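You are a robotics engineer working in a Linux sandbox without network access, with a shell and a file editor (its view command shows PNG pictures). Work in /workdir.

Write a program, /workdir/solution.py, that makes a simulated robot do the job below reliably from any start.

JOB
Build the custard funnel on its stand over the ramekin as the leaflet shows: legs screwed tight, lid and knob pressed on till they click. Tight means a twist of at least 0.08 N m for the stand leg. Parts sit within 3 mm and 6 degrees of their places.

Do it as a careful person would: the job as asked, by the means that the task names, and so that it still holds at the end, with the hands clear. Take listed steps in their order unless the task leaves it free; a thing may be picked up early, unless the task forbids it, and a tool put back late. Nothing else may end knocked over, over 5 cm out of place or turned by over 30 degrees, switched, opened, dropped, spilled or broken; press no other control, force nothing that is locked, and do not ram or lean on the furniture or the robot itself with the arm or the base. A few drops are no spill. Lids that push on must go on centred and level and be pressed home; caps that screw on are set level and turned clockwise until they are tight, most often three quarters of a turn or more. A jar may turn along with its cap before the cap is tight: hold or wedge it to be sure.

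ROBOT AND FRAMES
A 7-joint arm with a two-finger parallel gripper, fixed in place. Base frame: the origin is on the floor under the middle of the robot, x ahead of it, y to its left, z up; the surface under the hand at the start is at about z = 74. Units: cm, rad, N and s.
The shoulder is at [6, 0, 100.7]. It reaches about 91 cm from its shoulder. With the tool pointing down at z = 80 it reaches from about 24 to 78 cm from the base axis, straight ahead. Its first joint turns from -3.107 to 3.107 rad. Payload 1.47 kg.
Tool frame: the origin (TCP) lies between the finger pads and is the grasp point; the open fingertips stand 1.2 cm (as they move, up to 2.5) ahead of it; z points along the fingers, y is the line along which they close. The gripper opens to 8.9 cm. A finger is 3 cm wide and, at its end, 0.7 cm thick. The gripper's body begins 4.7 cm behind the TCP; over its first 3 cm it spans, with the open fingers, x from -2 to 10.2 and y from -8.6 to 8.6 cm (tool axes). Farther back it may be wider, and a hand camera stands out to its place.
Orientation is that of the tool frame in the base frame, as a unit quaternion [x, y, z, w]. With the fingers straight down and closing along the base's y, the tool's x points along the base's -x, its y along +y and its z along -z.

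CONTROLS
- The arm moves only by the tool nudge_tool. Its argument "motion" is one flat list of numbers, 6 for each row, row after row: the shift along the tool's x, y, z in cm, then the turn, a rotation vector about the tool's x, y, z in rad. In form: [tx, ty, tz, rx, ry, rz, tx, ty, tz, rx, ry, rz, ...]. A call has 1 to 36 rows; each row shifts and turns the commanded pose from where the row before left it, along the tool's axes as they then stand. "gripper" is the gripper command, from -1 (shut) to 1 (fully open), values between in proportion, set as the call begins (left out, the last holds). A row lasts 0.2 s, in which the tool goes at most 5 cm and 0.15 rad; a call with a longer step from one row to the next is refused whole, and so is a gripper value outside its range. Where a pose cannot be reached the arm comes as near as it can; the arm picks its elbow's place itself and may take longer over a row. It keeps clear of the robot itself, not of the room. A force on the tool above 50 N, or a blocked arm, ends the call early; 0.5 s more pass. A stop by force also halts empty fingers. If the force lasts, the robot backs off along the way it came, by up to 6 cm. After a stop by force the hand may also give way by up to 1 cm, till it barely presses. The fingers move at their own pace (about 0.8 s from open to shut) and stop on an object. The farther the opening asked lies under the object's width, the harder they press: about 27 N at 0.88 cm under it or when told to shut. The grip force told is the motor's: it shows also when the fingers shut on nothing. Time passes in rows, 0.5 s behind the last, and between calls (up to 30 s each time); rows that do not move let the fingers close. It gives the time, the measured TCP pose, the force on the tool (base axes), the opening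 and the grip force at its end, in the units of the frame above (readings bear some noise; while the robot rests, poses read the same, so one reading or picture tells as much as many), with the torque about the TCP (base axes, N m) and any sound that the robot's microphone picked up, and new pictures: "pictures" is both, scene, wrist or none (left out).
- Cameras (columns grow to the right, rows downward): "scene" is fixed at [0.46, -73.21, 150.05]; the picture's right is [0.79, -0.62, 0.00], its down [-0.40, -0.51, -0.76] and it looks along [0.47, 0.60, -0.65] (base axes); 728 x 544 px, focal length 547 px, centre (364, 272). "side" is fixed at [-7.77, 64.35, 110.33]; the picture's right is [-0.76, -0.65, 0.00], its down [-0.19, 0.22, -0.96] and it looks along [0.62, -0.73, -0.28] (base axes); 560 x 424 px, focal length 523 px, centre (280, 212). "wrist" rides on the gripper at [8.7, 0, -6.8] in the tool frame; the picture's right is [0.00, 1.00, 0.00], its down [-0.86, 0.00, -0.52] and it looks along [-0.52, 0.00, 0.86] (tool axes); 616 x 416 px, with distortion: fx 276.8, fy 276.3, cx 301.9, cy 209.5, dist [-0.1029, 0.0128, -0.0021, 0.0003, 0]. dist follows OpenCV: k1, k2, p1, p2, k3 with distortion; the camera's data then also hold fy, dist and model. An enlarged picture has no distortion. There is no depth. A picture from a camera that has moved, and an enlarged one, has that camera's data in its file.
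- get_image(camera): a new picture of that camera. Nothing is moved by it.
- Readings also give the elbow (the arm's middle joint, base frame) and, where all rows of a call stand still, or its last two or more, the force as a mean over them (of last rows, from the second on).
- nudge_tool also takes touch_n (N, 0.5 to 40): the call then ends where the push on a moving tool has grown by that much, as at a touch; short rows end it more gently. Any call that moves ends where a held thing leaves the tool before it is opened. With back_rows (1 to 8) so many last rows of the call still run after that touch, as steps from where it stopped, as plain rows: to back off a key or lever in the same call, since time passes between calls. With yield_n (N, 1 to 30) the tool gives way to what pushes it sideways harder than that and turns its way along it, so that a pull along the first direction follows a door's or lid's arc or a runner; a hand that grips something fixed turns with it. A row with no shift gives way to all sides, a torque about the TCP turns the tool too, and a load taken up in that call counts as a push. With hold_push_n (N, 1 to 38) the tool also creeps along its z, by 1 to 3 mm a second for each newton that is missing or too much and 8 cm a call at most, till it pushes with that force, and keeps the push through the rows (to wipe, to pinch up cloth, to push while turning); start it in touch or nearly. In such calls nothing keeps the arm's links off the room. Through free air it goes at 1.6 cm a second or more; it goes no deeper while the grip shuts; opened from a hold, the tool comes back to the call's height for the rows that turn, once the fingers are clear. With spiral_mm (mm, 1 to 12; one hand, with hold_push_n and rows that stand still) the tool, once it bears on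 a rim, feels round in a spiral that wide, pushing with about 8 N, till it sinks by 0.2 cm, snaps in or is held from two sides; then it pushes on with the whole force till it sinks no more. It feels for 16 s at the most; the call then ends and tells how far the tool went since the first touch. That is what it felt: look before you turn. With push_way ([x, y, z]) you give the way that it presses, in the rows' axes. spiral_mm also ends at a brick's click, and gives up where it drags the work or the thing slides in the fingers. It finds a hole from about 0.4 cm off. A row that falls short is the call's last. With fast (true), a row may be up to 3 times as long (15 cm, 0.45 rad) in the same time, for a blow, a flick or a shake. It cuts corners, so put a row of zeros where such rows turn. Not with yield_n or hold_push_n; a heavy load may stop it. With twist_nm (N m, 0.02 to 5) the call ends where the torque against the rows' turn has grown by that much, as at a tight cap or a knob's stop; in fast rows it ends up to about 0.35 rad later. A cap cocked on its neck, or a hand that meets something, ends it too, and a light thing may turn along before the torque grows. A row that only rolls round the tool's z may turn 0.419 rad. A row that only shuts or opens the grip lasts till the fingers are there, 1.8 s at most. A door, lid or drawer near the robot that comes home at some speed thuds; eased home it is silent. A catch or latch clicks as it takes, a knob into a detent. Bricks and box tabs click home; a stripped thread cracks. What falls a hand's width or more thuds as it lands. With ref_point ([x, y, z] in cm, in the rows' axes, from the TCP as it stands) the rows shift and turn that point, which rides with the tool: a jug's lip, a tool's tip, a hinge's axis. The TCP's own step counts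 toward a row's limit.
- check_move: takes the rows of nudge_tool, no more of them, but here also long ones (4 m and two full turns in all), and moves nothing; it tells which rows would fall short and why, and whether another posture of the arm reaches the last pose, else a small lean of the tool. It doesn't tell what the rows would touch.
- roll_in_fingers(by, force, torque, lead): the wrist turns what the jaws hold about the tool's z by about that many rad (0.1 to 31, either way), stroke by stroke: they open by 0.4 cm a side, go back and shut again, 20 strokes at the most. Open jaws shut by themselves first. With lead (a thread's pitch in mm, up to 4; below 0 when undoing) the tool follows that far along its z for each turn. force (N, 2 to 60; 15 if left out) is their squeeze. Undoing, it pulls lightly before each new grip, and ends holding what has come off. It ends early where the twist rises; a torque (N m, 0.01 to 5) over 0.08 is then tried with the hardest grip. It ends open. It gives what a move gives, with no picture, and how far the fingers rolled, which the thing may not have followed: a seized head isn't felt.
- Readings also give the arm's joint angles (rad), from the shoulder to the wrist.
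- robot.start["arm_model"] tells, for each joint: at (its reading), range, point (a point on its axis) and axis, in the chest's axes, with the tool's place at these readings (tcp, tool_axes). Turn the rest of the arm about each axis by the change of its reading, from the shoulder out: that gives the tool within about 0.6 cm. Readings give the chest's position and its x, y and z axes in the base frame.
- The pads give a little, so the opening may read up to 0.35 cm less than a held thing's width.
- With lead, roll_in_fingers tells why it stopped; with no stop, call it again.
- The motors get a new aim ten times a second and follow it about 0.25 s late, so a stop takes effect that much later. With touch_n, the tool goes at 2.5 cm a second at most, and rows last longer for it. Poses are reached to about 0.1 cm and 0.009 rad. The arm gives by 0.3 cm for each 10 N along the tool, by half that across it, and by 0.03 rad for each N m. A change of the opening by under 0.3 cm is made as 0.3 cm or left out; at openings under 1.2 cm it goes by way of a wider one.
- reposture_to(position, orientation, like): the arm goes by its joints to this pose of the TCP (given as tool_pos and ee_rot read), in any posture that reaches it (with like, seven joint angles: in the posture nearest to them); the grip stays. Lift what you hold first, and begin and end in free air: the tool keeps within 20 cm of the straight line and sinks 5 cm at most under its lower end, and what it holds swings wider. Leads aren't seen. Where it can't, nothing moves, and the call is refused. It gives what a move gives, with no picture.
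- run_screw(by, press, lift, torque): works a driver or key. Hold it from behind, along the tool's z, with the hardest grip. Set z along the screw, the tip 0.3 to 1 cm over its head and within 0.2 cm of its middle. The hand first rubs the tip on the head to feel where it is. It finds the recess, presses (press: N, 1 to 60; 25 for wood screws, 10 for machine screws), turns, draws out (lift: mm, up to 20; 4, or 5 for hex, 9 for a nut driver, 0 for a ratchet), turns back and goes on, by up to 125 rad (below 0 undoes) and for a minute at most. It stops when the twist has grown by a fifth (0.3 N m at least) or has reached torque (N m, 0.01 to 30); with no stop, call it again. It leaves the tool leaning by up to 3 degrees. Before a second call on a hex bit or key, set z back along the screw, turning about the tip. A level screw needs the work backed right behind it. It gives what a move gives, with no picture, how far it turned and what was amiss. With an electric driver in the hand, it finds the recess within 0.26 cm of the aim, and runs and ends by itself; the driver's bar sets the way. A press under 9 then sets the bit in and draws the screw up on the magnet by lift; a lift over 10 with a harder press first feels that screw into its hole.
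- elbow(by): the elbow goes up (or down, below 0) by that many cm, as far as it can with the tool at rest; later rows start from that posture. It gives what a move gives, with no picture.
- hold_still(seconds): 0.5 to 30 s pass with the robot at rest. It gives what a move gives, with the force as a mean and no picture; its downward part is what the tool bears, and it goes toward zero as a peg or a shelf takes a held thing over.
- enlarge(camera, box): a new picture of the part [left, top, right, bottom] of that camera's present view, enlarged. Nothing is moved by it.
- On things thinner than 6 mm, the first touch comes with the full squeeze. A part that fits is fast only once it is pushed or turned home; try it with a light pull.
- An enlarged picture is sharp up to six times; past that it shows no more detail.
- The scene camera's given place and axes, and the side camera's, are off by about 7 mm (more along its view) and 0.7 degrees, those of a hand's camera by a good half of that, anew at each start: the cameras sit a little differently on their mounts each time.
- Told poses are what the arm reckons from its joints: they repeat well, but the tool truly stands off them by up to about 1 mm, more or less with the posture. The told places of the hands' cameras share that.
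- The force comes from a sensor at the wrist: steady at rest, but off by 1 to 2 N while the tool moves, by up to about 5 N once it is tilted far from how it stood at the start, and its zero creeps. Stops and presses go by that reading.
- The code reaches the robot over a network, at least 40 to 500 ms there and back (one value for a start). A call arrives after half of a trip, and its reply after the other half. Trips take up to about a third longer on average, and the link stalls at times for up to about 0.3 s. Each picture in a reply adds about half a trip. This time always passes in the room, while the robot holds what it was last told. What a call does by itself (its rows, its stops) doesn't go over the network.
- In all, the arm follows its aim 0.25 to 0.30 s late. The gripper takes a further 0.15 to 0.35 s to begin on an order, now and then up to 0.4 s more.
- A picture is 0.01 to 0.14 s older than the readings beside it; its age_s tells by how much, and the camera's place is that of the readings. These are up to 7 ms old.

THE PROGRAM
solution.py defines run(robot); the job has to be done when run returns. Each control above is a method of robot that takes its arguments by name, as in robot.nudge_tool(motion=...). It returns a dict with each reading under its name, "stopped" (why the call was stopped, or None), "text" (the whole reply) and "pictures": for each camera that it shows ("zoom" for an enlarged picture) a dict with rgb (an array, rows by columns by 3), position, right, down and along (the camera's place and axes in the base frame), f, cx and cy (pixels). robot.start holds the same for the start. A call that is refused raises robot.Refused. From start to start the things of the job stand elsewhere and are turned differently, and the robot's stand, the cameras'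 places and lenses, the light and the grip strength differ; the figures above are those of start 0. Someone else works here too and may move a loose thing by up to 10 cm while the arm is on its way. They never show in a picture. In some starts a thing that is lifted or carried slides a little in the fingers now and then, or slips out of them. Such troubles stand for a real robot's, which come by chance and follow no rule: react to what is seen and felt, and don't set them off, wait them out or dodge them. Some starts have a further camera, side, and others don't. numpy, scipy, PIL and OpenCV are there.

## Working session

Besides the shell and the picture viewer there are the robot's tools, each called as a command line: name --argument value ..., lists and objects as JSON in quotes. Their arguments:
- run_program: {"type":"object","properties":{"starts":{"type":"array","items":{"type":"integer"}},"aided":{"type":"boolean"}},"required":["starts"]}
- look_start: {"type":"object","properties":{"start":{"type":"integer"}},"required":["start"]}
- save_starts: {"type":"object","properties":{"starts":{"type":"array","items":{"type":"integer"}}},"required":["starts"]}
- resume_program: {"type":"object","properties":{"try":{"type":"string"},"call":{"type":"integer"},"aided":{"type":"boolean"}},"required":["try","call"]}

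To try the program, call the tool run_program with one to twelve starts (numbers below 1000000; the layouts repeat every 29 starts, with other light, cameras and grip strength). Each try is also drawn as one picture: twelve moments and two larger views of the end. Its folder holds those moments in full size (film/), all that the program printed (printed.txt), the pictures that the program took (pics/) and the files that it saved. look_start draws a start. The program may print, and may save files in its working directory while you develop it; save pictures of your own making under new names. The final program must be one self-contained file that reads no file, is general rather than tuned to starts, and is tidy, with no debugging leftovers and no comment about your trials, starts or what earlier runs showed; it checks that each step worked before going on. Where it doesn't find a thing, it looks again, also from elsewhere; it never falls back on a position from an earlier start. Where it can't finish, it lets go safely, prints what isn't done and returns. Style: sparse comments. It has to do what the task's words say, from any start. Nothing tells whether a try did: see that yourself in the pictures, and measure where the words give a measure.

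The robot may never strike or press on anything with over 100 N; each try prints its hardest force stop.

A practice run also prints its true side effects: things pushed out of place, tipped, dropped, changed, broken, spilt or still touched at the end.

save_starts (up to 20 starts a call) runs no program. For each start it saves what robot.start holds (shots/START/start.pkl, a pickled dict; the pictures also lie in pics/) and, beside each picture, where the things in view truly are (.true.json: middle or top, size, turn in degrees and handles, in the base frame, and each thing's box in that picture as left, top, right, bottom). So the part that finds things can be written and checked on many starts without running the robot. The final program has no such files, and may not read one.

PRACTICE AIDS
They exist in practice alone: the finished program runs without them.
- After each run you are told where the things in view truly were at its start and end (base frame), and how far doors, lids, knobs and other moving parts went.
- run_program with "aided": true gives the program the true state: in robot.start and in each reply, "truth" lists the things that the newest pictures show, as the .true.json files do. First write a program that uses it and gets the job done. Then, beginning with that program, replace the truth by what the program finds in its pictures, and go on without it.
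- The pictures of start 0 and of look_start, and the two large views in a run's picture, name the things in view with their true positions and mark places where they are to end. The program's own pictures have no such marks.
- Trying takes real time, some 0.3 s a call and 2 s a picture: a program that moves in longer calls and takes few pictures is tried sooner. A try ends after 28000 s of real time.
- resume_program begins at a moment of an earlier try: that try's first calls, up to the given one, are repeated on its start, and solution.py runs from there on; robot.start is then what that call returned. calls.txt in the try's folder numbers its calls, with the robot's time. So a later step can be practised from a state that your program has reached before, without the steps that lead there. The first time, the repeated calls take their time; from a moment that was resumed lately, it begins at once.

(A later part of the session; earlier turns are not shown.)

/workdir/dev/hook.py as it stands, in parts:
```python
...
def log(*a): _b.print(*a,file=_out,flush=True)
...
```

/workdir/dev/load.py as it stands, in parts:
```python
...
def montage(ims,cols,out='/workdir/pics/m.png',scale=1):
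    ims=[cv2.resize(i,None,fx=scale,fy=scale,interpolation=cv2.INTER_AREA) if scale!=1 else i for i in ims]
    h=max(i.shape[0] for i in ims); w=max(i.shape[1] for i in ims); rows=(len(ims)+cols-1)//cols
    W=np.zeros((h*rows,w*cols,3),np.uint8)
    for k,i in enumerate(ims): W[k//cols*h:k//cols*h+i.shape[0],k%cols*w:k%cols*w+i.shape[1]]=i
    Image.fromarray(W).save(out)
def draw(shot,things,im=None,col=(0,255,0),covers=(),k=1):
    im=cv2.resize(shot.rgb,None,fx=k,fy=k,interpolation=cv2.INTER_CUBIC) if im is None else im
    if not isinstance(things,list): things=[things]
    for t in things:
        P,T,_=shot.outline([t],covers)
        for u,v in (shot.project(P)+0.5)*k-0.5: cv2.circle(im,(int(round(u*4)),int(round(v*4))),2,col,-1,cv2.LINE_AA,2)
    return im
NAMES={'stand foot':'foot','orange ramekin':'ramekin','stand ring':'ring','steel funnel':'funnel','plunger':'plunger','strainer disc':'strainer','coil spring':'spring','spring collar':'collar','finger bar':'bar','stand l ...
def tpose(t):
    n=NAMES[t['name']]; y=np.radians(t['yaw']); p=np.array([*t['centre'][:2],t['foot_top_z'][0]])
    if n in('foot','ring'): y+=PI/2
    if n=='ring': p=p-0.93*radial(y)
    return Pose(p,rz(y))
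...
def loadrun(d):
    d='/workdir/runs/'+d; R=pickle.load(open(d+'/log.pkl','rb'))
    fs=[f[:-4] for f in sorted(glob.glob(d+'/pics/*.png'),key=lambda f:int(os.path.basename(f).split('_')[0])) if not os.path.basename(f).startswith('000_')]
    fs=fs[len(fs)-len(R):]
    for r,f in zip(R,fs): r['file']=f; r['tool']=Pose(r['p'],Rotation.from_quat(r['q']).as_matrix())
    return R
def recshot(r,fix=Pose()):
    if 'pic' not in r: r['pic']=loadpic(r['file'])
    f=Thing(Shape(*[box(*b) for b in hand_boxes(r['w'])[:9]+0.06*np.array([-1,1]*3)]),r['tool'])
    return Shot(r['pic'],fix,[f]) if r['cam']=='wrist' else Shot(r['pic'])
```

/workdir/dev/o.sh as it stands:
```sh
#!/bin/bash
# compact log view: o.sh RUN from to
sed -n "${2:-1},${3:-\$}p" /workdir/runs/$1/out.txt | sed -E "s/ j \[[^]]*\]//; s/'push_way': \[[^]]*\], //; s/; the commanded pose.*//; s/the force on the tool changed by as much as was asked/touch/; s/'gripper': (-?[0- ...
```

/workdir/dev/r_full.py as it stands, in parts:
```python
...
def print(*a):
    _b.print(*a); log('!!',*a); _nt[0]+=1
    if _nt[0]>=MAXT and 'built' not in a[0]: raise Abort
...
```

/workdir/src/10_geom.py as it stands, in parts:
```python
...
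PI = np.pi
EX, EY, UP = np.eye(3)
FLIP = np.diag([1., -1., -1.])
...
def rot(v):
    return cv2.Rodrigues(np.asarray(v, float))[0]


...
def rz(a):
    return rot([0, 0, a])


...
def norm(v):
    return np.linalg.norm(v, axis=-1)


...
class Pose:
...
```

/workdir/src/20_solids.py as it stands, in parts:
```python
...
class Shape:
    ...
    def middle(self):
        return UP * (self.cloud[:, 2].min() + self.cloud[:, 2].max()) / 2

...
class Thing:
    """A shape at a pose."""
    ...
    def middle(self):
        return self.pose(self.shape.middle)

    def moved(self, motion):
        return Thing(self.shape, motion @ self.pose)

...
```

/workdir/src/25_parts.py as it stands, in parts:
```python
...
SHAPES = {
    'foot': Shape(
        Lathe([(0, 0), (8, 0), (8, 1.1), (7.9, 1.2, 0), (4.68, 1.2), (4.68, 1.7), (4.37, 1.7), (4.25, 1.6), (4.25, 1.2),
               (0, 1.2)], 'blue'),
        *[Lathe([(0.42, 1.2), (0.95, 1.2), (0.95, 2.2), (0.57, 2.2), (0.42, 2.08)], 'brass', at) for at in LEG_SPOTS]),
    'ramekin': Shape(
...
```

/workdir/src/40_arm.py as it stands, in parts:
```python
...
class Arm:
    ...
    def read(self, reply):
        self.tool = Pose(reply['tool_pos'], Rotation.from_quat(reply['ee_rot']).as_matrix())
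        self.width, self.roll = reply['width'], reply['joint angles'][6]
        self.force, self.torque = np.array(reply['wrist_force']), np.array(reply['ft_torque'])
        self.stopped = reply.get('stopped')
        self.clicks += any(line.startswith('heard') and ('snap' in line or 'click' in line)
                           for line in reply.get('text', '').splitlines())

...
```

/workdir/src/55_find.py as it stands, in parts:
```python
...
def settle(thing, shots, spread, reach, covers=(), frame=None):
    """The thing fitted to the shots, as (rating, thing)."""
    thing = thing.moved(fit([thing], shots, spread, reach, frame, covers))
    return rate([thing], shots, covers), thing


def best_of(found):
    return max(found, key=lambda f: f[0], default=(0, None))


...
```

```bash
cd /workdir && grep -c "look_around" runs/019_start*/out.txt; grep -h "look_around\|> sweep" runs/019_start*/out.txt | sort | uniq -c | head; for s in 32 37 38 42 43; do echo "--- $s"; awk '/== mount/{if(n)printf "%s:%d ",n,c; n=$3; c=0} /> lower/{c=k} /> line_up/{k=0} /touch_n.: 3/{k++} END{printf "%s:%d\n",n,c}' runs/019_start$s/out.txt; grep "> inspect" runs/019_start$s/out.txt | awk '{printf "%s %.2f | ",$3,$(NF-2)} END{print ""}'; done; n=$(grep -n "== mount spring" runs/019_start32/out.txt | cut -d: -f1); W=150 dev/o.sh 019_start32 $n $((n+50))
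```

```text
runs/019_start30/out.txt:0
runs/019_start32/out.txt:0
runs/019_start37/out.txt:0
runs/019_start38/out.txt:0
runs/019_start42/out.txt:0
runs/019_start43/out.txt:0
runs/019_start45/out.txt:0
runs/019_start48/out.txt:0
      1    > sweep -0.12435499454676144  cpu 0.1
      1    > sweep -0.2063238940297175  cpu 0.1
      1    > sweep -0.2935889874087498  cpu 0.1
      1    > sweep 0.5516549825285468  cpu 0.1
      1    > sweep 0.5724598138180512  cpu 0.1
      1    > sweep 0.6627295078929916  cpu 0.1
      1    > sweep 0.8991901705411564  cpu 0.1
      1    > sweep 0.9391056924559273  cpu 0.1
--- 32
ramekin:1 leg:1 leg:1 leg:1 ring:1 funnel:1 plunger:1 strainer:3 spring:2 collar:2 lid:2 bar:1 knob:2
ramekin 0.12 | leg 0.04 | leg 0.08 | leg 0.03 | ring 0.04 | funnel -0.00 | plunger 0.05 | strainer 0.17 | spring 0.13 | collar -0.05 | lid 0.05 | bar 0.00 | knob 0.02 | 
--- 37
ramekin:1 leg:1 leg:1 leg:1 ring:1 funnel:1 plunger:1 strainer:3 spring:2 collar:2 lid:2 bar:1 knob:1
ramekin 0.14 | leg 0.09 | leg 0.09 | leg 0.05 | ring 0.09 | funnel 0.04 | plunger 0.09 | strainer 0.19 | spring 0.12 | collar 0.01 | lid 0.10 | bar 0.08 | knob 0.03 | 
--- 38
ramekin:1 leg:1 leg:1 leg:1 ring:1 funnel:1 plunger:1 strainer:2 spring:2 collar:2 lid:2 bar:1 knob:2
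ramekin 0.10 | leg 0.04 | leg 0.04 | leg 0.04 | ring 0.06 | funnel 0.00 | plunger 0.04 | strainer 0.13 | spring 0.01 | collar -0.01 | lid 0.06 | bar 0.01 | knob 0.02 | 
--- 42
ramekin:1 leg:1 leg:1 leg:1 ring:1 funnel:1 plunger:1 strainer:2 spring:2 collar:2 lid:2 bar:1 knob:3
ramekin 0.08 | leg 0.04 | leg -0.01 | leg -0.02 | ring 0.04 | funnel -0.02 | plunger 0.04 | strainer 0.16 | spring 0.21 | collar -0.10 | lid 0.03 | bar -0.01 | knob -0.03 | 
--- 43
ramekin:1 leg:1 leg:1 leg:1 ring:1 funnel:1 plunger:1 strainer:2 spring:2 collar:2 lid:1 bar:1 knob:1
ramekin 0.04 | leg 0.01 | leg -0.06 | leg 0.01 | ring 0.04 | funnel -0.01 | plunger 0.00 | strainer 0.12 | spring -0.05 | collar -0.12 | lid 0.04 | bar 0.16 | knob -0.06 | 
== mount spring call 291
 #292 t665.8 n19 {g1.0} [62.56 -35.41 82.62] F [0.1 -0.2 -0.4] Mz 0.0 w 8.9 
 #294 t667.6 n5 {g1.0} [55.61 -44.56 82.6] F [0.4 0. -0.2] Mz -0.01 w 8.9 
 settle spring 0.32 [62.41 -42.67 74.58] by [0. -0.18 -0.] err [-0.09 -0.07 -0.02] tilt 93.0/90
 settle spring 0.34 [62.45 -42.66 74.63] by [0.03 -0.05 0.05] err [-0.05 -0.06 0.03] tilt 91.4/90
 settle spring 0.19 [63.92 -42.7 74.59] by [-0.05 0.04 0.01] err [1.42 -0.1 -0.01] tilt 94.1/90
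 settle spring 0.35 [62.46 -42.66 74.65] by [0.01 0. 0.02] err [-0.04 -0.06 0.05] tilt 91.2/90
 > examine spring 0 cpu 1.2
 > choose_hold spring cost 7.05 lean 0.65 head 0.60 open 2.2 contact [-1.2 0. 2.08] cpu 2.6
 #296 t673.8 n9 {g-0.50} [61.59 -42.62 79.69] F [1.6 -0.1 -0.4] Mz -0.01 w 2.21 
 settle spring 0.41 [62.4 -42.66 74.65] by [-0.06 -0. 0.] err [-0.1 -0.06 0.05] tilt 88.8/90
 #298 t676.5 n10 {'touch_n': 4} [61.48 -42.65 77.89] F [1.8 0.1 -0.6] Mz -0.02 w 2.21 ["stopped in row 9: touch
!! spring: the fingers met something
 #299 t677.7 n1 {g-0.32} [61.48 -42.67 77.92] F [2. -0.1 -0.1] Mz -0.03 w 3.01 ['mean force: [1.77, 0.02, -0.42]']
 #300 t680.1 n9 [61.4 -42.61 86.87] F [1.6 0.5 -0.6] Mz -0.06 w 3.01 
 #301 t682.6 n9 {g1.0} [55.74 -45.29 84.1] F [0.3 -0.3 -0.4] Mz -0.01 w 8.9 
 #303 t684.6 n5 {g1.0} [62.66 -35.74 82.73] F [0.5 -0.2 -0.8] Mz -0.02 w 8.9 
 settle spring 0.34 [62.44 -42.68 74.67] by [-0.02 -0.01 0.01] err [-0.06 -0.08 0.07] tilt 87.4/90
 settle spring 0.35 [62.46 -42.67 74.7] by [0. -0.01 0.12] err [-0.04 -0.07 0.1] tilt 91.2/90
 settle spring 0.20 [63.96 -42.73 74.58] by [-0.06 -0.07 -0.] err [1.46 -0.13 -0.02] tilt 92.6/90
 settle spring 0.35 [62.46 -42.67 74.71] by [0. 0. 0.01] err [-0.04 -0.07 0.11] tilt 91.1/90
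 > examine spring 0 cpu 1.2
 > choose_hold spring cost 7.02 lean 0.65 head 0.60 open 2.2 contact [-1.2 0. 2.03] cpu 2.8
 #305 t691.3 n9 {g-0.50} [61.52 -42.64 79.7] F [1.5 0.3 -0.8] Mz -0.05 w 2.21 
 settle spring 0.39 [62.42 -42.65 74.71] by [-0.05 0.02 0.] err [-0.08 -0.05 0.11] tilt 88.9/90
 #307 t694.2 n10 {'touch_n': 4} [61.56 -42.6 77.06] F [1.4 0.2 -0.6] Mz -0.04 w 2.21 
 #308 t695.6 n1 {g-1.0} [61.56 -42.6 77.06] F [1.3 0.4 -0.7] Mz -0.05 w 1.15 ['mean force: [1.41, 0.22, -0.52]']
 #309 t696.4 n1 [61.55 -42.63 77.38] F [1.4 0.1 -0.7] Mz -0.03 w 1.15 
 #310 t700.1 n15 {'touch_n': 6} [61.49 -42.58 82.22] F [1.4 0.3 -0.7] Mz -0.05 w 1.15 
 > fetch spring cpu 4.2
 #311 t708.4 n24 [42.5 -4.45 100.45] F [-3. -0.1 0.7] Mz 0.0 w 1.15 
 > track_stand True 0.57 [39.7 -4.52 89.84] 0.3 err [0.03 -0.02 0.04] tilt 0.4/0 cpu 0.1
 settle spring 0.45 [40.25 -4.44 99.62] by [0.09 -0. 0.07] err [0.15 -0.04 0.12] tilt 0.3/180
 > check_grip spring cpu 0.1
 > line_up spring 0 [2.12 3.14 4. 0.] cpu 3.1
 #314 t709.7 n1 [42.02 -4.58 99.29] F [-2.7 0. 0.8] Mz 0.01 w 1.15 
 #315 t717.6 n36 {'touch_n': 3} [42.04 -4.61 94.76] F [-2.5 -0.2 0.9] Mz -0.01 w 1.15 
 #316 t718.6 n2 {'touch_n': 3} [42.05 -4.6 94.62] F [-2.6 0. 0.6] Mz 0.01 w 1.15 
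 > lower spring cpu 0.0
 #317 t719.8 n1 {g-0.32} [42.04 -4.59 94.62] F [-2.6 -0.1 0.6] Mz 0.0 w 2.94 ['mean force: [-2.61, -0.18, 0.68]']
 #318 t720.9 n2 [41.97 -4.6 98.62] F [-2.7 -0.1 0.5] Mz -0.01 w 2.94 
 #319 t724.6 n15 {g1.0} [33.92 -1.2 96.99] F [0.8 0. -0.2] Mz -0.01 w 8.9 
 #321 t725.8 n2 {g1.0} [33.06 -6.48 96.87] F [0.8 0. -1.1] Mz -0.01 w 8.9 
 settle funnel 0.00 [39.73 -4.59 86.6] by [0. 0. 0.] err [0.03 -0.09 -0.] tilt 0.3/0
 settle plunger 0.45 [39.71 -4.58 88.7] by [-0.05 0.03 -0.] err [0.01 0.02 0.1] tilt 0.6/1
 settle spring 0.37 [39.76 -4.62 89.83] by [0.03 -0.02 0.13] err [0.06 -0.02 0.23] tilt 1.6/179
 settle spring 0.14 [39.94 -4.53 93.36] by [0.15 0.06 -0.46] err [0.24 0.07 3.76] tilt 1.4/179
 > inspect spring 0.13415611209831013 cpu 0.7
 > mount spring cpu 11.9
== mount collar call 322
 #323 t731.1 n19 {g1.0} [55.69 -27.08 83.] F [0.2 -0.5 -0.5] Mz -0.01 w 8.9 
```

```bash
cd /workdir && for s in 30 32 37 38 42 43 45 48; do grep "> survey" runs/019_start$s/out.txt | sed -E 's/ +/ /g; s/\[ /[/g; s/ \]/]/g'; done; python3 - <<'EOF'
exec(open('/workdir/dev/load.py').read())
for s in (30,32,37,38,42,43,45,48):
    R=pickle.load(open(f'/workdir/runs/019_start{s}/log.pkl','rb'))
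    first={}; out=[]
    for r in R:
        for t in r['truth'] or []:
            n=t['name']
            if n=='stand leg': continue
            c=np.array(t['centre'])
            if n in first and norm(c-first[n])>0.4 and not r['tag'].endswith(NAMES.get(n,'?')) and 'board' not in n:
                out.append((r['id'],r['tag'],n,first[n],c))
            first[n]=c
    print(s,[o for o in out if not o[1].startswith('track_stand')][:6])
EOF
```

```text
 > survey fix [0.11 0.56 0.49] [-0.08 0.27 0.16] lid [62.56 3.28 76.1] ramekin [16.64 45.77 77.3] strainer [53.85 29.29 76.66] knob [67.84 32.42 76.4] spring [73.28 12.58 76.48] cpu 35.9
 > survey fix [-0.44 0.3 -0.56] [0.23 -0.02 0.51] lid [51.35 -42.68 76.1] ramekin [32.79 12.6 77.3] strainer [32.72 -25.41 76.66] knob [64.59 -40.1 75.5] spring [62.41 -42.5 74.58] cpu 33.8
 > survey fix [-0.17 0.44 0.14] [-0.11 0.31 0.24] lid [30.84 -47.1 76.1] ramekin [33.22 9.86 77.3] strainer [32.67 -30.72 76.66] knob [68.77 -48.44 75.19] spring [51.03 -53.13 76.48] cpu 26.6
 > survey fix [0.14 0.13 0.46] [0.18 -0.09 0.28] lid [70.39 21.22 76.1] ramekin [10.59 44.72 77.3] strainer [42.56 24.87 76.66] knob [63.64 10.67 76.4] spring [37.8 11.03 76.48] cpu 20.8
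 > survey fix [0.53 0.06 -0.67] [-0.27 -0.09 -0.06] lid [72.96 1.08 76.1] ramekin [16.79 33.57 76.4] strainer [45.59 8.99 76.66] knob [59.24 -9.63 76.4] spring [88.17 11.61 75.48] cpu 35.8
 > survey fix [-0.18 -0.31 -0.53] [0.15 -0.15 0.] lid [68.57 -8.36 76.1] ramekin [30.66 32. 77.3] strainer [55.48 4.84 76.66] knob [87.76 2.4 76.4] spring [77.14 -4.78 76.48] cpu 31.2
 > survey fix [0.18 -0.01 -0.64] [0.11 -0.11 -0.1] lid [32.8 -53.91 76.1] ramekin [28.89 7.65 77.3] strainer [29.61 -29.26 76.66] knob [65.39 -43.65 75.5] spring [52.59 -50.94 76.48] cpu 27.1
 > survey fix [-0.18 0.12 -0.45] [0.06 -0.49 0.19] lid [74.94 -9.12 76.1] ramekin [32.01 29.23 77.3] strainer [58.14 1.45 76.66] knob [68.11 5.68 76.4] spring [74.47 12.85 76.48] cpu 34.9
30 [('208_zoom', 'line_up leg 2', 'stand foot', array([37.3, 38.5, 75.1]), array([37. , 38.2, 75.1])), ('208_zoom', 'line_up leg 2', 'orange ramekin', array([37.3, 38.4, 77.6]), array([37. , 38.1, 77.6])), ('241_zoom', 'line_up leg 2', 'orange ramekin', array([37. , 38.1, 77.6]), array([36.7, 37.8, 77.6])), ('274_zoom', 'line_up leg 2', 'stand foot', array([36.8, 37.9, 75.1]), array([36.3, 37.7, 75.1])), ('274_zoom', 'line_up leg 2', 'orange ramekin', array([36.7, 37.8, 77.6]), array([36.3, 37.7, 77.6]))]
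32 [('326_zoom', 'examine collar', 'thumb nut', array([ 45.3, -27.5,  41.7]), array([ 45.3, -35. ,  41.7]))]
37 []
38 []
42 []
43 []
45 []
48 [('155_zoom', 'line_up leg 1', 'stand foot', array([57.2, 31.2, 75.1]), array([57.4, 31.6, 75.1])), ('155_zoom', 'line_up leg 1', 'orange ramekin', array([57.1, 31.1, 77.6]), array([57.3, 31.5, 77.6]))]
```

```bash
cd /workdir && cat > dev/track.py <<'EOF'
exec(open('/workdir/dev/load.py').read())
for run in sys.argv[1:]:
    R=pickle.load(open(f'/workdir/runs/{run}/log.pkl','rb')); T={}; last=None; print(run)
    for r in R:
        for t in r['truth'] or []:
            if t['name'] in NAMES: T[NAMES[t['name']]]=t
        if 'ring' in T and 'funnel' in T and 'foot' in T and r['tag'].startswith(('inspect','line_up')):
            f=np.array(T['foot']['centre'])[:2]
            o={k:(tpose(T[k]).p[:2]-f).round(2).tolist()+[T[k]['tilt']] for k in ('ring','funnel','plunger','knob') if k in T and norm(tpose(T[k]).p[:2]-f)<1 }
            if o!=last and o: print('  ',r['tag'],f,o)
            last=o
EOF
python3 dev/track.py 019_start43 019_start32 | cut -c1-200; n=$(grep -n "line_up funnel 0" runs/019_start43/out.txt | cut -d: -f1); W=150 dev/o.sh 019_start43 $((n-5)) $((n+14)); python3 -c "
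import pickle
R=pickle.load(open('runs/019_start43/log.pkl','rb'));print(R[-1]['truth'][:3])"
```

```text
019_start43
   line_up ring [51.3 27.3] {'ring': [0.03, 0.15, 0]}
   inspect ring [51.3 27.3] {'ring': [0.11, 0.08, 0]}
   line_up funnel [51.3 27.3] {'ring': [0.11, 0.08, 0], 'funnel': [0.1, 0.0, 0]}
   line_up funnel [51.3 27.3] {'ring': [0.11, 0.08, 0], 'funnel': [0.0, 0.1, 0]}
   inspect funnel [51.3 27.3] {'ring': [0.11, 0.08, 0], 'funnel': [0.2, 0.0, 0]}
   line_up plunger [51.3 27.3] {'ring': [0.11, 0.08, 0], 'funnel': [0.2, 0.0, 0], 'plunger': [0.1, 0.0, 1]}
   line_up plunger [51.3 27.3] {'ring': [0.11, 0.08, 0], 'funnel': [0.2, 0.0, 0], 'plunger': [0.1, 0.0, 0]}
   inspect plunger [51.3 27.3] {'ring': [0.11, 0.08, 0], 'funnel': [0.2, 0.0, 0], 'plunger': [0.2, 0.0, 0]}
   inspect spring [51.3 27.3] {'ring': [0.11, 0.08, 0], 'funnel': [0.2, 0.0, 0], 'plunger': [0.2, 0.0, 1]}
   inspect collar [51.3 27.3] {'ring': [0.11, 0.08, 0], 'funnel': [0.2, 0.0, 0], 'plunger': [0.3, 0.0, 1]}
   inspect lid [51.3 27.3] {'ring': [0.11, 0.08, 0], 'funnel': [0.3, 0.0, 0], 'plunger': [0.3, 0.0, 0]}
   line_up knob [51.3 27.3] {'ring': [0.11, 0.08, 0], 'funnel': [0.3, 0.0, 0], 'plunger': [0.3, 0.0, 0], 'knob': [0.4, 0.2, 0]}
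   inspect knob [51.3 27.3] {'ring': [0.11, 0.08, 0], 'funnel': [0.3, 0.0, 0], 'plunger': [0.3, 0.0, 0], 'knob': [0.4, 0.0, 0]}
019_start32
   line_up ring [39.6 -4.5] {'ring': [0.37, 0.08, 0]}
   inspect ring [39.6 -4.5] {'ring': [0.07, 0.1, 0]}
   line_up funnel [39.6 -4.5] {'ring': [0.07, 0.1, 0], 'funnel': [0.0, 0.0, 0]}
   line_up funnel [39.6 -4.5] {'ring': [0.07, 0.1, 0], 'funnel': [0.1, -0.1, 0]}
   inspect funnel [39.6 -4.5] {'ring': [0.07, 0.0, 0], 'funnel': [0.1, -0.1, 0]}
   line_up plunger [39.6 -4.5] {'ring': [0.07, 0.0, 0], 'funnel': [0.1, -0.1, 0], 'plunger': [0.1, 0.0, 0]}
   line_up plunger [39.6 -4.5] {'ring': [0.07, 0.0, 0], 'funnel': [0.1, -0.1, 0], 'plunger': [0.1, -0.1, 0]}
   inspect plunger [39.6 -4.5] {'ring': [0.07, 0.0, 0], 'funnel': [0.1, 0.0, 0], 'plunger': [0.1, 0.0, 0]}
   inspect spring [39.6 -4.5] {'ring': [0.07, 0.0, 0], 'funnel': [0.1, 0.0, 0], 'plunger': [0.1, -0.1, 1]}
   inspect collar [39.6 -4.5] {'ring': [0.07, 0.0, 0], 'funnel': [0.1, 0.0, 0], 'plunger': [0.1, 0.0, 0]}
   inspect lid [39.6 -4.5] {'ring': [0.17, 0.0, 0], 'funnel': [0.2, 0.0, 0], 'plunger': [0.2, 0.0, 0]}
   line_up knob [39.6 -4.5] {'ring': [0.17, 0.0, 0], 'funnel': [0.2, 0.0, 0], 'plunger': [0.2, 0.0, 0], 'knob': [0.3, 0.0, 0]}
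   inspect knob [39.6 -4.5] {'ring': [0.17, 0.0, 0], 'funnel': [0.2, 0.0, 0], 'plunger': [0.3, 0.0, 0], 'knob': [0.3, 0.0, 0]}
 > track_stand True 0.56 [51.34 27.34 89.84] 42.5 err [-0.07 -0.04 0.04] tilt 0.4/0 cpu 0.1
 #234 t545.1 n4 [48.3 30.45 97.93] F [0.2 0.3 -0.8] Mz 0.02 w 0.52 
 > track_stand True 0.64 [51.31 27.36 89.84] 42.8 err [-0.1 -0.02 0.04] tilt 0.4/0 cpu 0.1
 settle funnel 0.59 [51.19 27.41 91.19] by [-0.15 -0.03 -0.11] err [-0.11 0.01 -0.01] tilt 0.7/0
 > check_grip funnel cpu 0.1
 > line_up funnel 0 [0.54 1.57 0. 0.] cpu 0.6
 #237 t546.4 n1 [48.27 30.34 96.8] F [-0.1 0.2 -0.6] Mz 0.01 w 0.52 
 #238 t553.5 n33 {'touch_n': 3} [48.41 30.32 93.27] F [0.2 0.3 1.] Mz 0.01 w 0.52 ["stopped in row 32: touch
 > lower funnel cpu 0.0
 #239 t554.7 n1 {g-0.41} [48.4 30.31 93.27] F [0.4 0.3 0.7] Mz 0.01 w 2.6 ['mean force: [0.42, 0.31, 0.78]']
 #240 t555.9 n2 [48.4 30.31 97.34] F [0.1 0.4 0.7] Mz 0.0 w 2.6 
 #241 t557.4 n2 {g1.0} [44.87 31.45 97.56] F [0.2 0.2 0.7] Mz 0.0 w 8.88 
 #243 t559.5 n6 {g1.0} [51.89 19.86 97.58] F [0.2 0.3 0.6] Mz 0.02 w 8.88 
 > track_stand 0.5 True 0.55 [51.31 27.34 89.84] 42.5 err [-0.09 -0.04 0.04] tilt 0.4/0 cpu 0.1
 settle funnel 0.71 [51.41 27.35 86.59] by [0.1 0.02 -0.01] err [-0.09 0.05 -0.01] tilt 0.5/0
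 settle funnel 0.71 [51.41 27.35 86.59] by [-0.01 0.06 0.01] err [-0.09 0.05 -0.01] tilt 0.5/0
 > inspect funnel -0.011971996253734574 cpu 0.4
 > mount funnel cpu 5.5
== mount plunger call 244
 #245 t562.0 n7 {g1.0} [66.11 28.59 99.36] F [0.2 0.1 0.5] Mz 0.01 w 8.88 
[{'name': 'stand foot', 'centre': [51.3, 27.3, 75.1], 'size': [16.0, 16.0, 2.2], 'yaw': -48.0, 'tilt': 0, 'foot_top_z': [74.0, 76.2]}, {'name': 'orange ramekin', 'centre': [51.3, 27.3, 77.6], 'size': [8.8, 8.6, 4.8], 'yaw': -92.0, 'tilt': 0, 'foot_top_z': [75.2, 80.0]}, {'name': 'stand ring', 'centre': [52.1, 28.0, 89.8], 'size': [13.7, 13.6, 0.8], 'yaw': -48.0, 'tilt': 0, 'foot_top_z': [89.4, 90.2]}]
```

```bash
cd /workdir && for s in 43 32 38; do for p in lid knob; do n=$(grep -n "line_up $p 0" runs/019_start$s/out.txt | cut -d: -f1); W=130 dev/o.sh 019_start$s $((n+1)) $((n+8)) | grep "#"; echo; done; done; grep -h "touch_n': 25" runs/019_start43/out.txt | head -1
```

```text
 #347 t759.6 n1 [51.53 27.19 100.02] F [0.3 0.3 0.3] Mz 0.02 w 2.64 
 #348 t767.5 n36 {'touch_n': 3} [51.48 27.2 95.67] F [-0.2 0.3 0.4] Mz 0.04 w 2.64 ["stopped in row 36: touch
 #349 t773.7 n28 {'touch_n': 25} [51.45 27.22 95.16] F [-3.3 -0.7 2.3] Mz 0.0 w 2.64 ['heard: snap', "stopped in row 28: touch
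 #350 t775.3 n1 {g-0.01} [51.44 27.21 95.15] F [0.3 0.1 0.7] Mz 0.01 w 4.44 ['mean force: [0.01, 0.23, 0.84]']
 #351 t776.3 n2 [51.5 27.15 99.11] F [0.2 0.6 0.5] Mz 0.02 w 4.44 
 #352 t777.9 n2 {g1.0} [51.39 20.1 102.38] F [0.3 0.3 0.8] Mz 0.02 w 8.88 
 #354 t779.9 n6 {g1.0} [44.82 30.7 102.21] F [0.4 0.3 0.8] Mz 0.03 w 8.88 

 #390 t846.8 n1 [51.53 27.36 100.77] F [-0.4 -0.3 0.8] Mz 0.02 w 2.64 
 #391 t851.8 n21 {'touch_n': 3} [51.5 27.29 98.58] F [-0.1 -0.2 1.6] Mz 0.03 w 2.64 ["stopped in row 21: touch
 #392 t858.0 n28 {'touch_n': 25} [51.6 27.34 98.44] F [-7.5 -3.3 24.7] Mz 0.03 w 2.64 ['heard: snap']
 #393 t860.1 n1 {g-0.01} [51.55 27.3 98.45] F [-0.1 -0.4 1.] Mz 0.04 w 4.36 ['mean force: [-0.16, -0.35, 1.22]']
 #394 t861.1 n2 [51.64 27.35 100.64] F [0.2 -0.2 0.8] Mz 0.05 w 4.36 
 #395 t864.0 n11 {g1.0} [50.03 20.65 103.17] F [0.3 0.2 1.1] Mz 0.02 w 8.88 
 #397 t865.9 n5 {g1.0} [44.74 29.42 103.12] F [0.5 0. 1.] Mz 0.03 w 8.88 

 #358 t792.6 n1 [39.71 -4.43 100.01] F [0.9 0.3 -0.7] Mz 0.0 w 2.62 
 #359 t800.5 n36 {'touch_n': 3} [39.7 -4.54 95.39] F [0. -0.2 -0.8] Mz -0.01 w 2.62 
 #360 t802.0 n7 {'touch_n': 3} [39.66 -4.5 95.25] F [0.3 0.2 0.1] Mz 0.0 w 2.62 ["stopped in row 5: touch
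 #361 t806.9 n28 {'touch_n': 25} [39.74 -4.55 95.07] F [-0.1 0.3 0.1] Mz 0.0 w 2.62 ['heard: snap', "stopped in row 21: touch
 #362 t808.1 n1 {g-0.01} [39.57 -4.52 95.06] F [0.8 0.1 -0.7] Mz -0.01 w 4.45 ['mean force: [0.72, 0.04, -0.49]']
 #363 t809.1 n2 [39.61 -4.54 99.07] F [0.3 0.1 -0.7] Mz -0.01 w 4.45 
 #364 t810.7 n2 {g1.0} [36.85 2.06 102.25] F [0.4 0. -0.8] Mz -0.01 w 8.9 

 #402 t877.5 n1 [39.98 -4.5 100.45] F [0.7 0. -0.8] Mz 0.0 w 2.59 
 #403 t880.9 n21 {'touch_n': 3} [39.99 -4.54 99.09] F [0.1 0.1 -1.2] Mz -0.01 w 2.59 ["stopped in row 14: touch
 #404 t881.8 n1 [40.03 -4.56 99.58] F [0.3 0.2 -1.2] Mz -0.01 w 2.59 
 #405 t885.1 n14 {'touch_n': 3} [40.01 -4.42 98.42] F [0.3 0.1 -0.4] Mz -0.01 w 2.59 ["stopped in row 14: touch
 #406 t890.3 n28 {'touch_n': 25} [39.99 -4.45 98.26] F [-0.7 -0.7 0.1] Mz -0.01 w 2.59 ['heard: snap', "stopped in row 23: touch
 #407 t891.5 n1 {g-0.01} [39.91 -4.38 98.26] F [0.6 0. -0.7] Mz 0.0 w 4.35 ['mean force: [0.47, 0.05, -0.65]']
 #408 t892.5 n2 [39.92 -4.4 102.24] F [0.7 0. -0.8] Mz -0.01 w 4.35 

 #355 t815.3 n1 [34.07 41.15 100.19] F [0.4 0.8 -0.1] Mz -0.02 w 2.64 
 #356 t823.2 n36 {'touch_n': 3} [34.14 40.97 95.83] F [0.1 0.6 0.1] Mz -0.01 w 2.64 
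 #357 t824.9 n7 {'touch_n': 3} [34.1 40.99 95.55] F [0.5 0.4 0.7] Mz -0.02 w 2.64 ["stopped in row 5: touch
 #358 t830.7 n28 {'touch_n': 25} [34.16 41.01 95.17] F [-0.1 0.3 1.4] Mz -0.02 w 2.64 ['heard: snap', "stopped in row 26: touch
 #359 t832.2 n1 {g-0.01} [34.06 40.92 95.17] F [0.2 0.6 0.3] Mz -0.02 w 4.44 ['mean force: [0.38, 0.68, 0.5]']
 #360 t833.5 n2 [34.11 40.89 99.18] F [0.3 0.6 0.2] Mz -0.02 w 4.44 
 #361 t835.2 n2 {g1.0} [26.87 41.48 102.2] F [0. 0.7 0.5] Mz -0.01 w 8.88 

 #399 t910.8 n1 [34.03 40.97 100.3] F [0.5 0.6 0.1] Mz -0.02 w 2.64 
 #400 t914.2 n21 {'touch_n': 3} [34.06 40.96 99.23] F [0.3 0.8 0.3] Mz -0.01 w 2.64 ["stopped in row 14: touch
 #401 t915.2 n1 [34.04 40.97 99.65] F [0.6 0.8 0.2] Mz -0.01 w 2.64 
 #402 t918.4 n15 {'touch_n': 3} [34. 40.98 98.48] F [0.6 0.6 1.] Mz -0.01 w 2.64 ["stopped in row 12: touch
 #403 t924.7 n28 {'touch_n': 25} [34.13 41.12 97.85] F [-2.2 -3.6 23.3] Mz 0.04 w 2.64 ['heard: snap']
 #404 t926.9 n1 {g-0.01} [34.1 41.08 97.85] F [0.3 0.7 0.5] Mz -0.02 w 4.37 ['mean force: [0.41, 0.71, 0.65]']
 #405 t928.0 n2 [34. 40.96 100.33] F [0.4 0.8 0.4] Mz -0.01 w 4.37 

  #349 t773.7 n28 {'touch_n': 25} [51.45 27.22 95.16] F [-3.3 -0.7  2.3] Mz 0.0 w 2.64 j [ 0.25 -0.05  1.1  -0.13] ['heard: snap', "stopped in row 28: the force on the tool changed by as much as was asked; the commanded pose now lies on the row's line, as far along as the tool got"]
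```

```bash
cd /workdir && cat > /tmp/t.py <<'EOF'
exec(open('/workdir/dev/load.py').read())
import time
for run in ('019_start30','019_start45','019_start48'):
    R=loadrun(run); st=pickle.load(open(f'/workdir/runs/{run}/states.pkl','rb'))['ramekin']; fix=Pose(st['fix'][0],rot(st['fix'][1]))
    k=0
    for r in R:
        if r['tag'].startswith('check_grip leg'):
            k+=1
            if k>5: break
            shot=recshot(r,fix); tool=r['tool']
            t=min([t for t in r['truth'] if t['name']=='stand leg'],key=lambda t:norm(np.array(t['centre'])-tool.p))
            c=Pose([0,0,1.04]); thing=Thing(SHAPES['leg'],tool@Pose([0,0,13.54],FLIP@rz(PI/2))); frame=tool@c
            t0=time.process_time(); res=[]
            for d in np.arange(-0.4,2.9,0.4):
                ra,th=settle(thing.moved(Pose(-d*UP)),[shot],[0.06,0.05,0.15,0.03,0.03,0.03],0.25,frame=frame); res.append((ra,th))
            b=best_of(res)[1]
            print(run,r['id'],' '.join('%.2f:%.2f'%(a,th.middle[2]-t['centre'][2]) for a,th in res),'err',b.middle-t['centre'],'tilt %.1f/%d'%(np.degrees(b.pose.tilt),t['tilt']),'%.1fs'%(time.process_time()-t0))
            if k==3 and run.endswith('30'): montage([draw(shot,b,k=2)],1)
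EOF
python3 /tmp/t.py
```

```text
019_start30 059_zoom 0.52:0.09 0.50:-0.03 0.59:-0.09 0.50:-0.73 0.50:-1.41 0.50:-1.71 0.50:-1.98 0.49:-2.39 0.48:-2.86 err [-0.136 -0.157 -0.086] tilt 2.5/0 0.2s
019_start30 112_zoom 0.28:2.67 0.27:2.30 0.27:1.83 0.26:1.65 0.29:0.92 0.32:0.64 0.34:0.02 0.39:-0.21 0.37:-0.47 err [-1.935 -0.458 -0.207] tilt 17.0/3 0.2s
019_start30 145_zoom 0.29:2.78 0.28:2.19 0.28:2.02 0.27:1.55 0.31:1.03 0.36:0.39 0.39:0.13 0.47:-0.17 0.60:-0.49 err [-0.537 -0.031 -0.488] tilt 8.6/1 0.2s
019_start30 178_zoom 0.38:2.01 0.31:1.45 0.52:0.75 0.53:0.52 0.53:0.30 0.64:0.02 0.52:-0.60 0.55:-0.97 0.52:-1.47 err [-0.306  0.047  0.015] tilt 5.0/2 0.2s
019_start30 211_zoom 0.27:2.06 0.32:1.51 0.33:1.13 0.39:0.51 0.44:0.28 0.48:0.10 0.43:-0.43 0.39:-0.88 0.38:-1.35 err [-0.397  0.539  0.102] tilt 5.1/0 0.2s
019_start45 065_zoom 0.52:1.49 0.56:0.93 0.64:0.16 0.64:0.10 0.64:0.06 0.58:-0.54 0.57:-0.98 0.56:-1.45 0.55:-1.85 err [ 0.01  -0.132  0.059] tilt 0.6/0 0.2s
019_start45 098_zoom 0.59:1.37 0.58:1.17 0.60:0.62 0.65:0.10 0.65:0.05 0.61:-0.45 0.60:-0.85 0.59:-1.28 0.52:-1.71 err [-0.052  0.001  0.095] tilt 0.8/0 0.2s
019_start45 131_zoom 0.56:1.49 0.59:1.05 0.61:0.56 0.68:0.14 0.68:0.11 0.63:-0.40 0.63:-0.82 0.61:-1.23 0.60:-1.66 err [-0.067  0.068  0.135] tilt 1.6/1 0.2s
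019_start45 164_zoom 0.52:1.57 0.53:1.28 0.57:0.73 0.65:0.20 0.64:0.18 0.59:-0.37 0.59:-0.76 0.58:-1.18 0.59:-1.62 err [-0.064  0.06   0.203] tilt 1.2/1 0.2s
019_start45 197_zoom 0.42:1.50 0.43:1.14 0.48:0.67 0.55:0.17 0.55:0.17 0.50:-0.42 0.50:-0.77 0.48:-1.16 0.48:-1.56 err [0.067 0.018 0.173] tilt 0.9/0 0.2s
019_start48 059_zoom 0.62:0.37 0.66:0.23 0.66:0.19 0.58:-0.39 0.58:-0.98 0.51:-1.45 0.51:-1.63 0.50:-2.06 0.49:-2.50 err [-0.067  0.116  0.229] tilt 1.2/0 0.2s
019_start48 092_zoom 0.63:0.73 0.68:0.21 0.68:0.14 0.64:-0.37 0.61:-0.75 0.60:-1.18 0.55:-1.67 0.55:-1.99 0.53:-2.46 err [0.048 0.073 0.207] tilt 0.3/0 0.2s
019_start48 125_zoom 0.62:0.80 0.67:0.22 0.69:0.09 0.68:-0.05 0.56:-0.59 0.54:-1.21 0.54:-1.53 0.51:-1.90 0.48:-2.31 err [0.053 0.03  0.088] tilt 0.6/0 0.2s
019_start48 158_zoom 0.61:0.98 0.68:0.21 0.69:0.10 0.64:-0.02 0.56:-0.59 0.52:-1.06 0.51:-1.54 0.49:-1.93 0.50:-2.31 err [0.    0.032 0.095] tilt 0.2/0 0.2s
019_start48 191_zoom 0.56:1.18 0.59:0.88 0.69:0.06 0.68:-0.01 0.63:-0.12 0.56:-0.73 0.53:-1.19 0.50:-1.68 0.50:-2.23 err [0.115 0.014 0.059] tilt 0.4/0 0.2s
```

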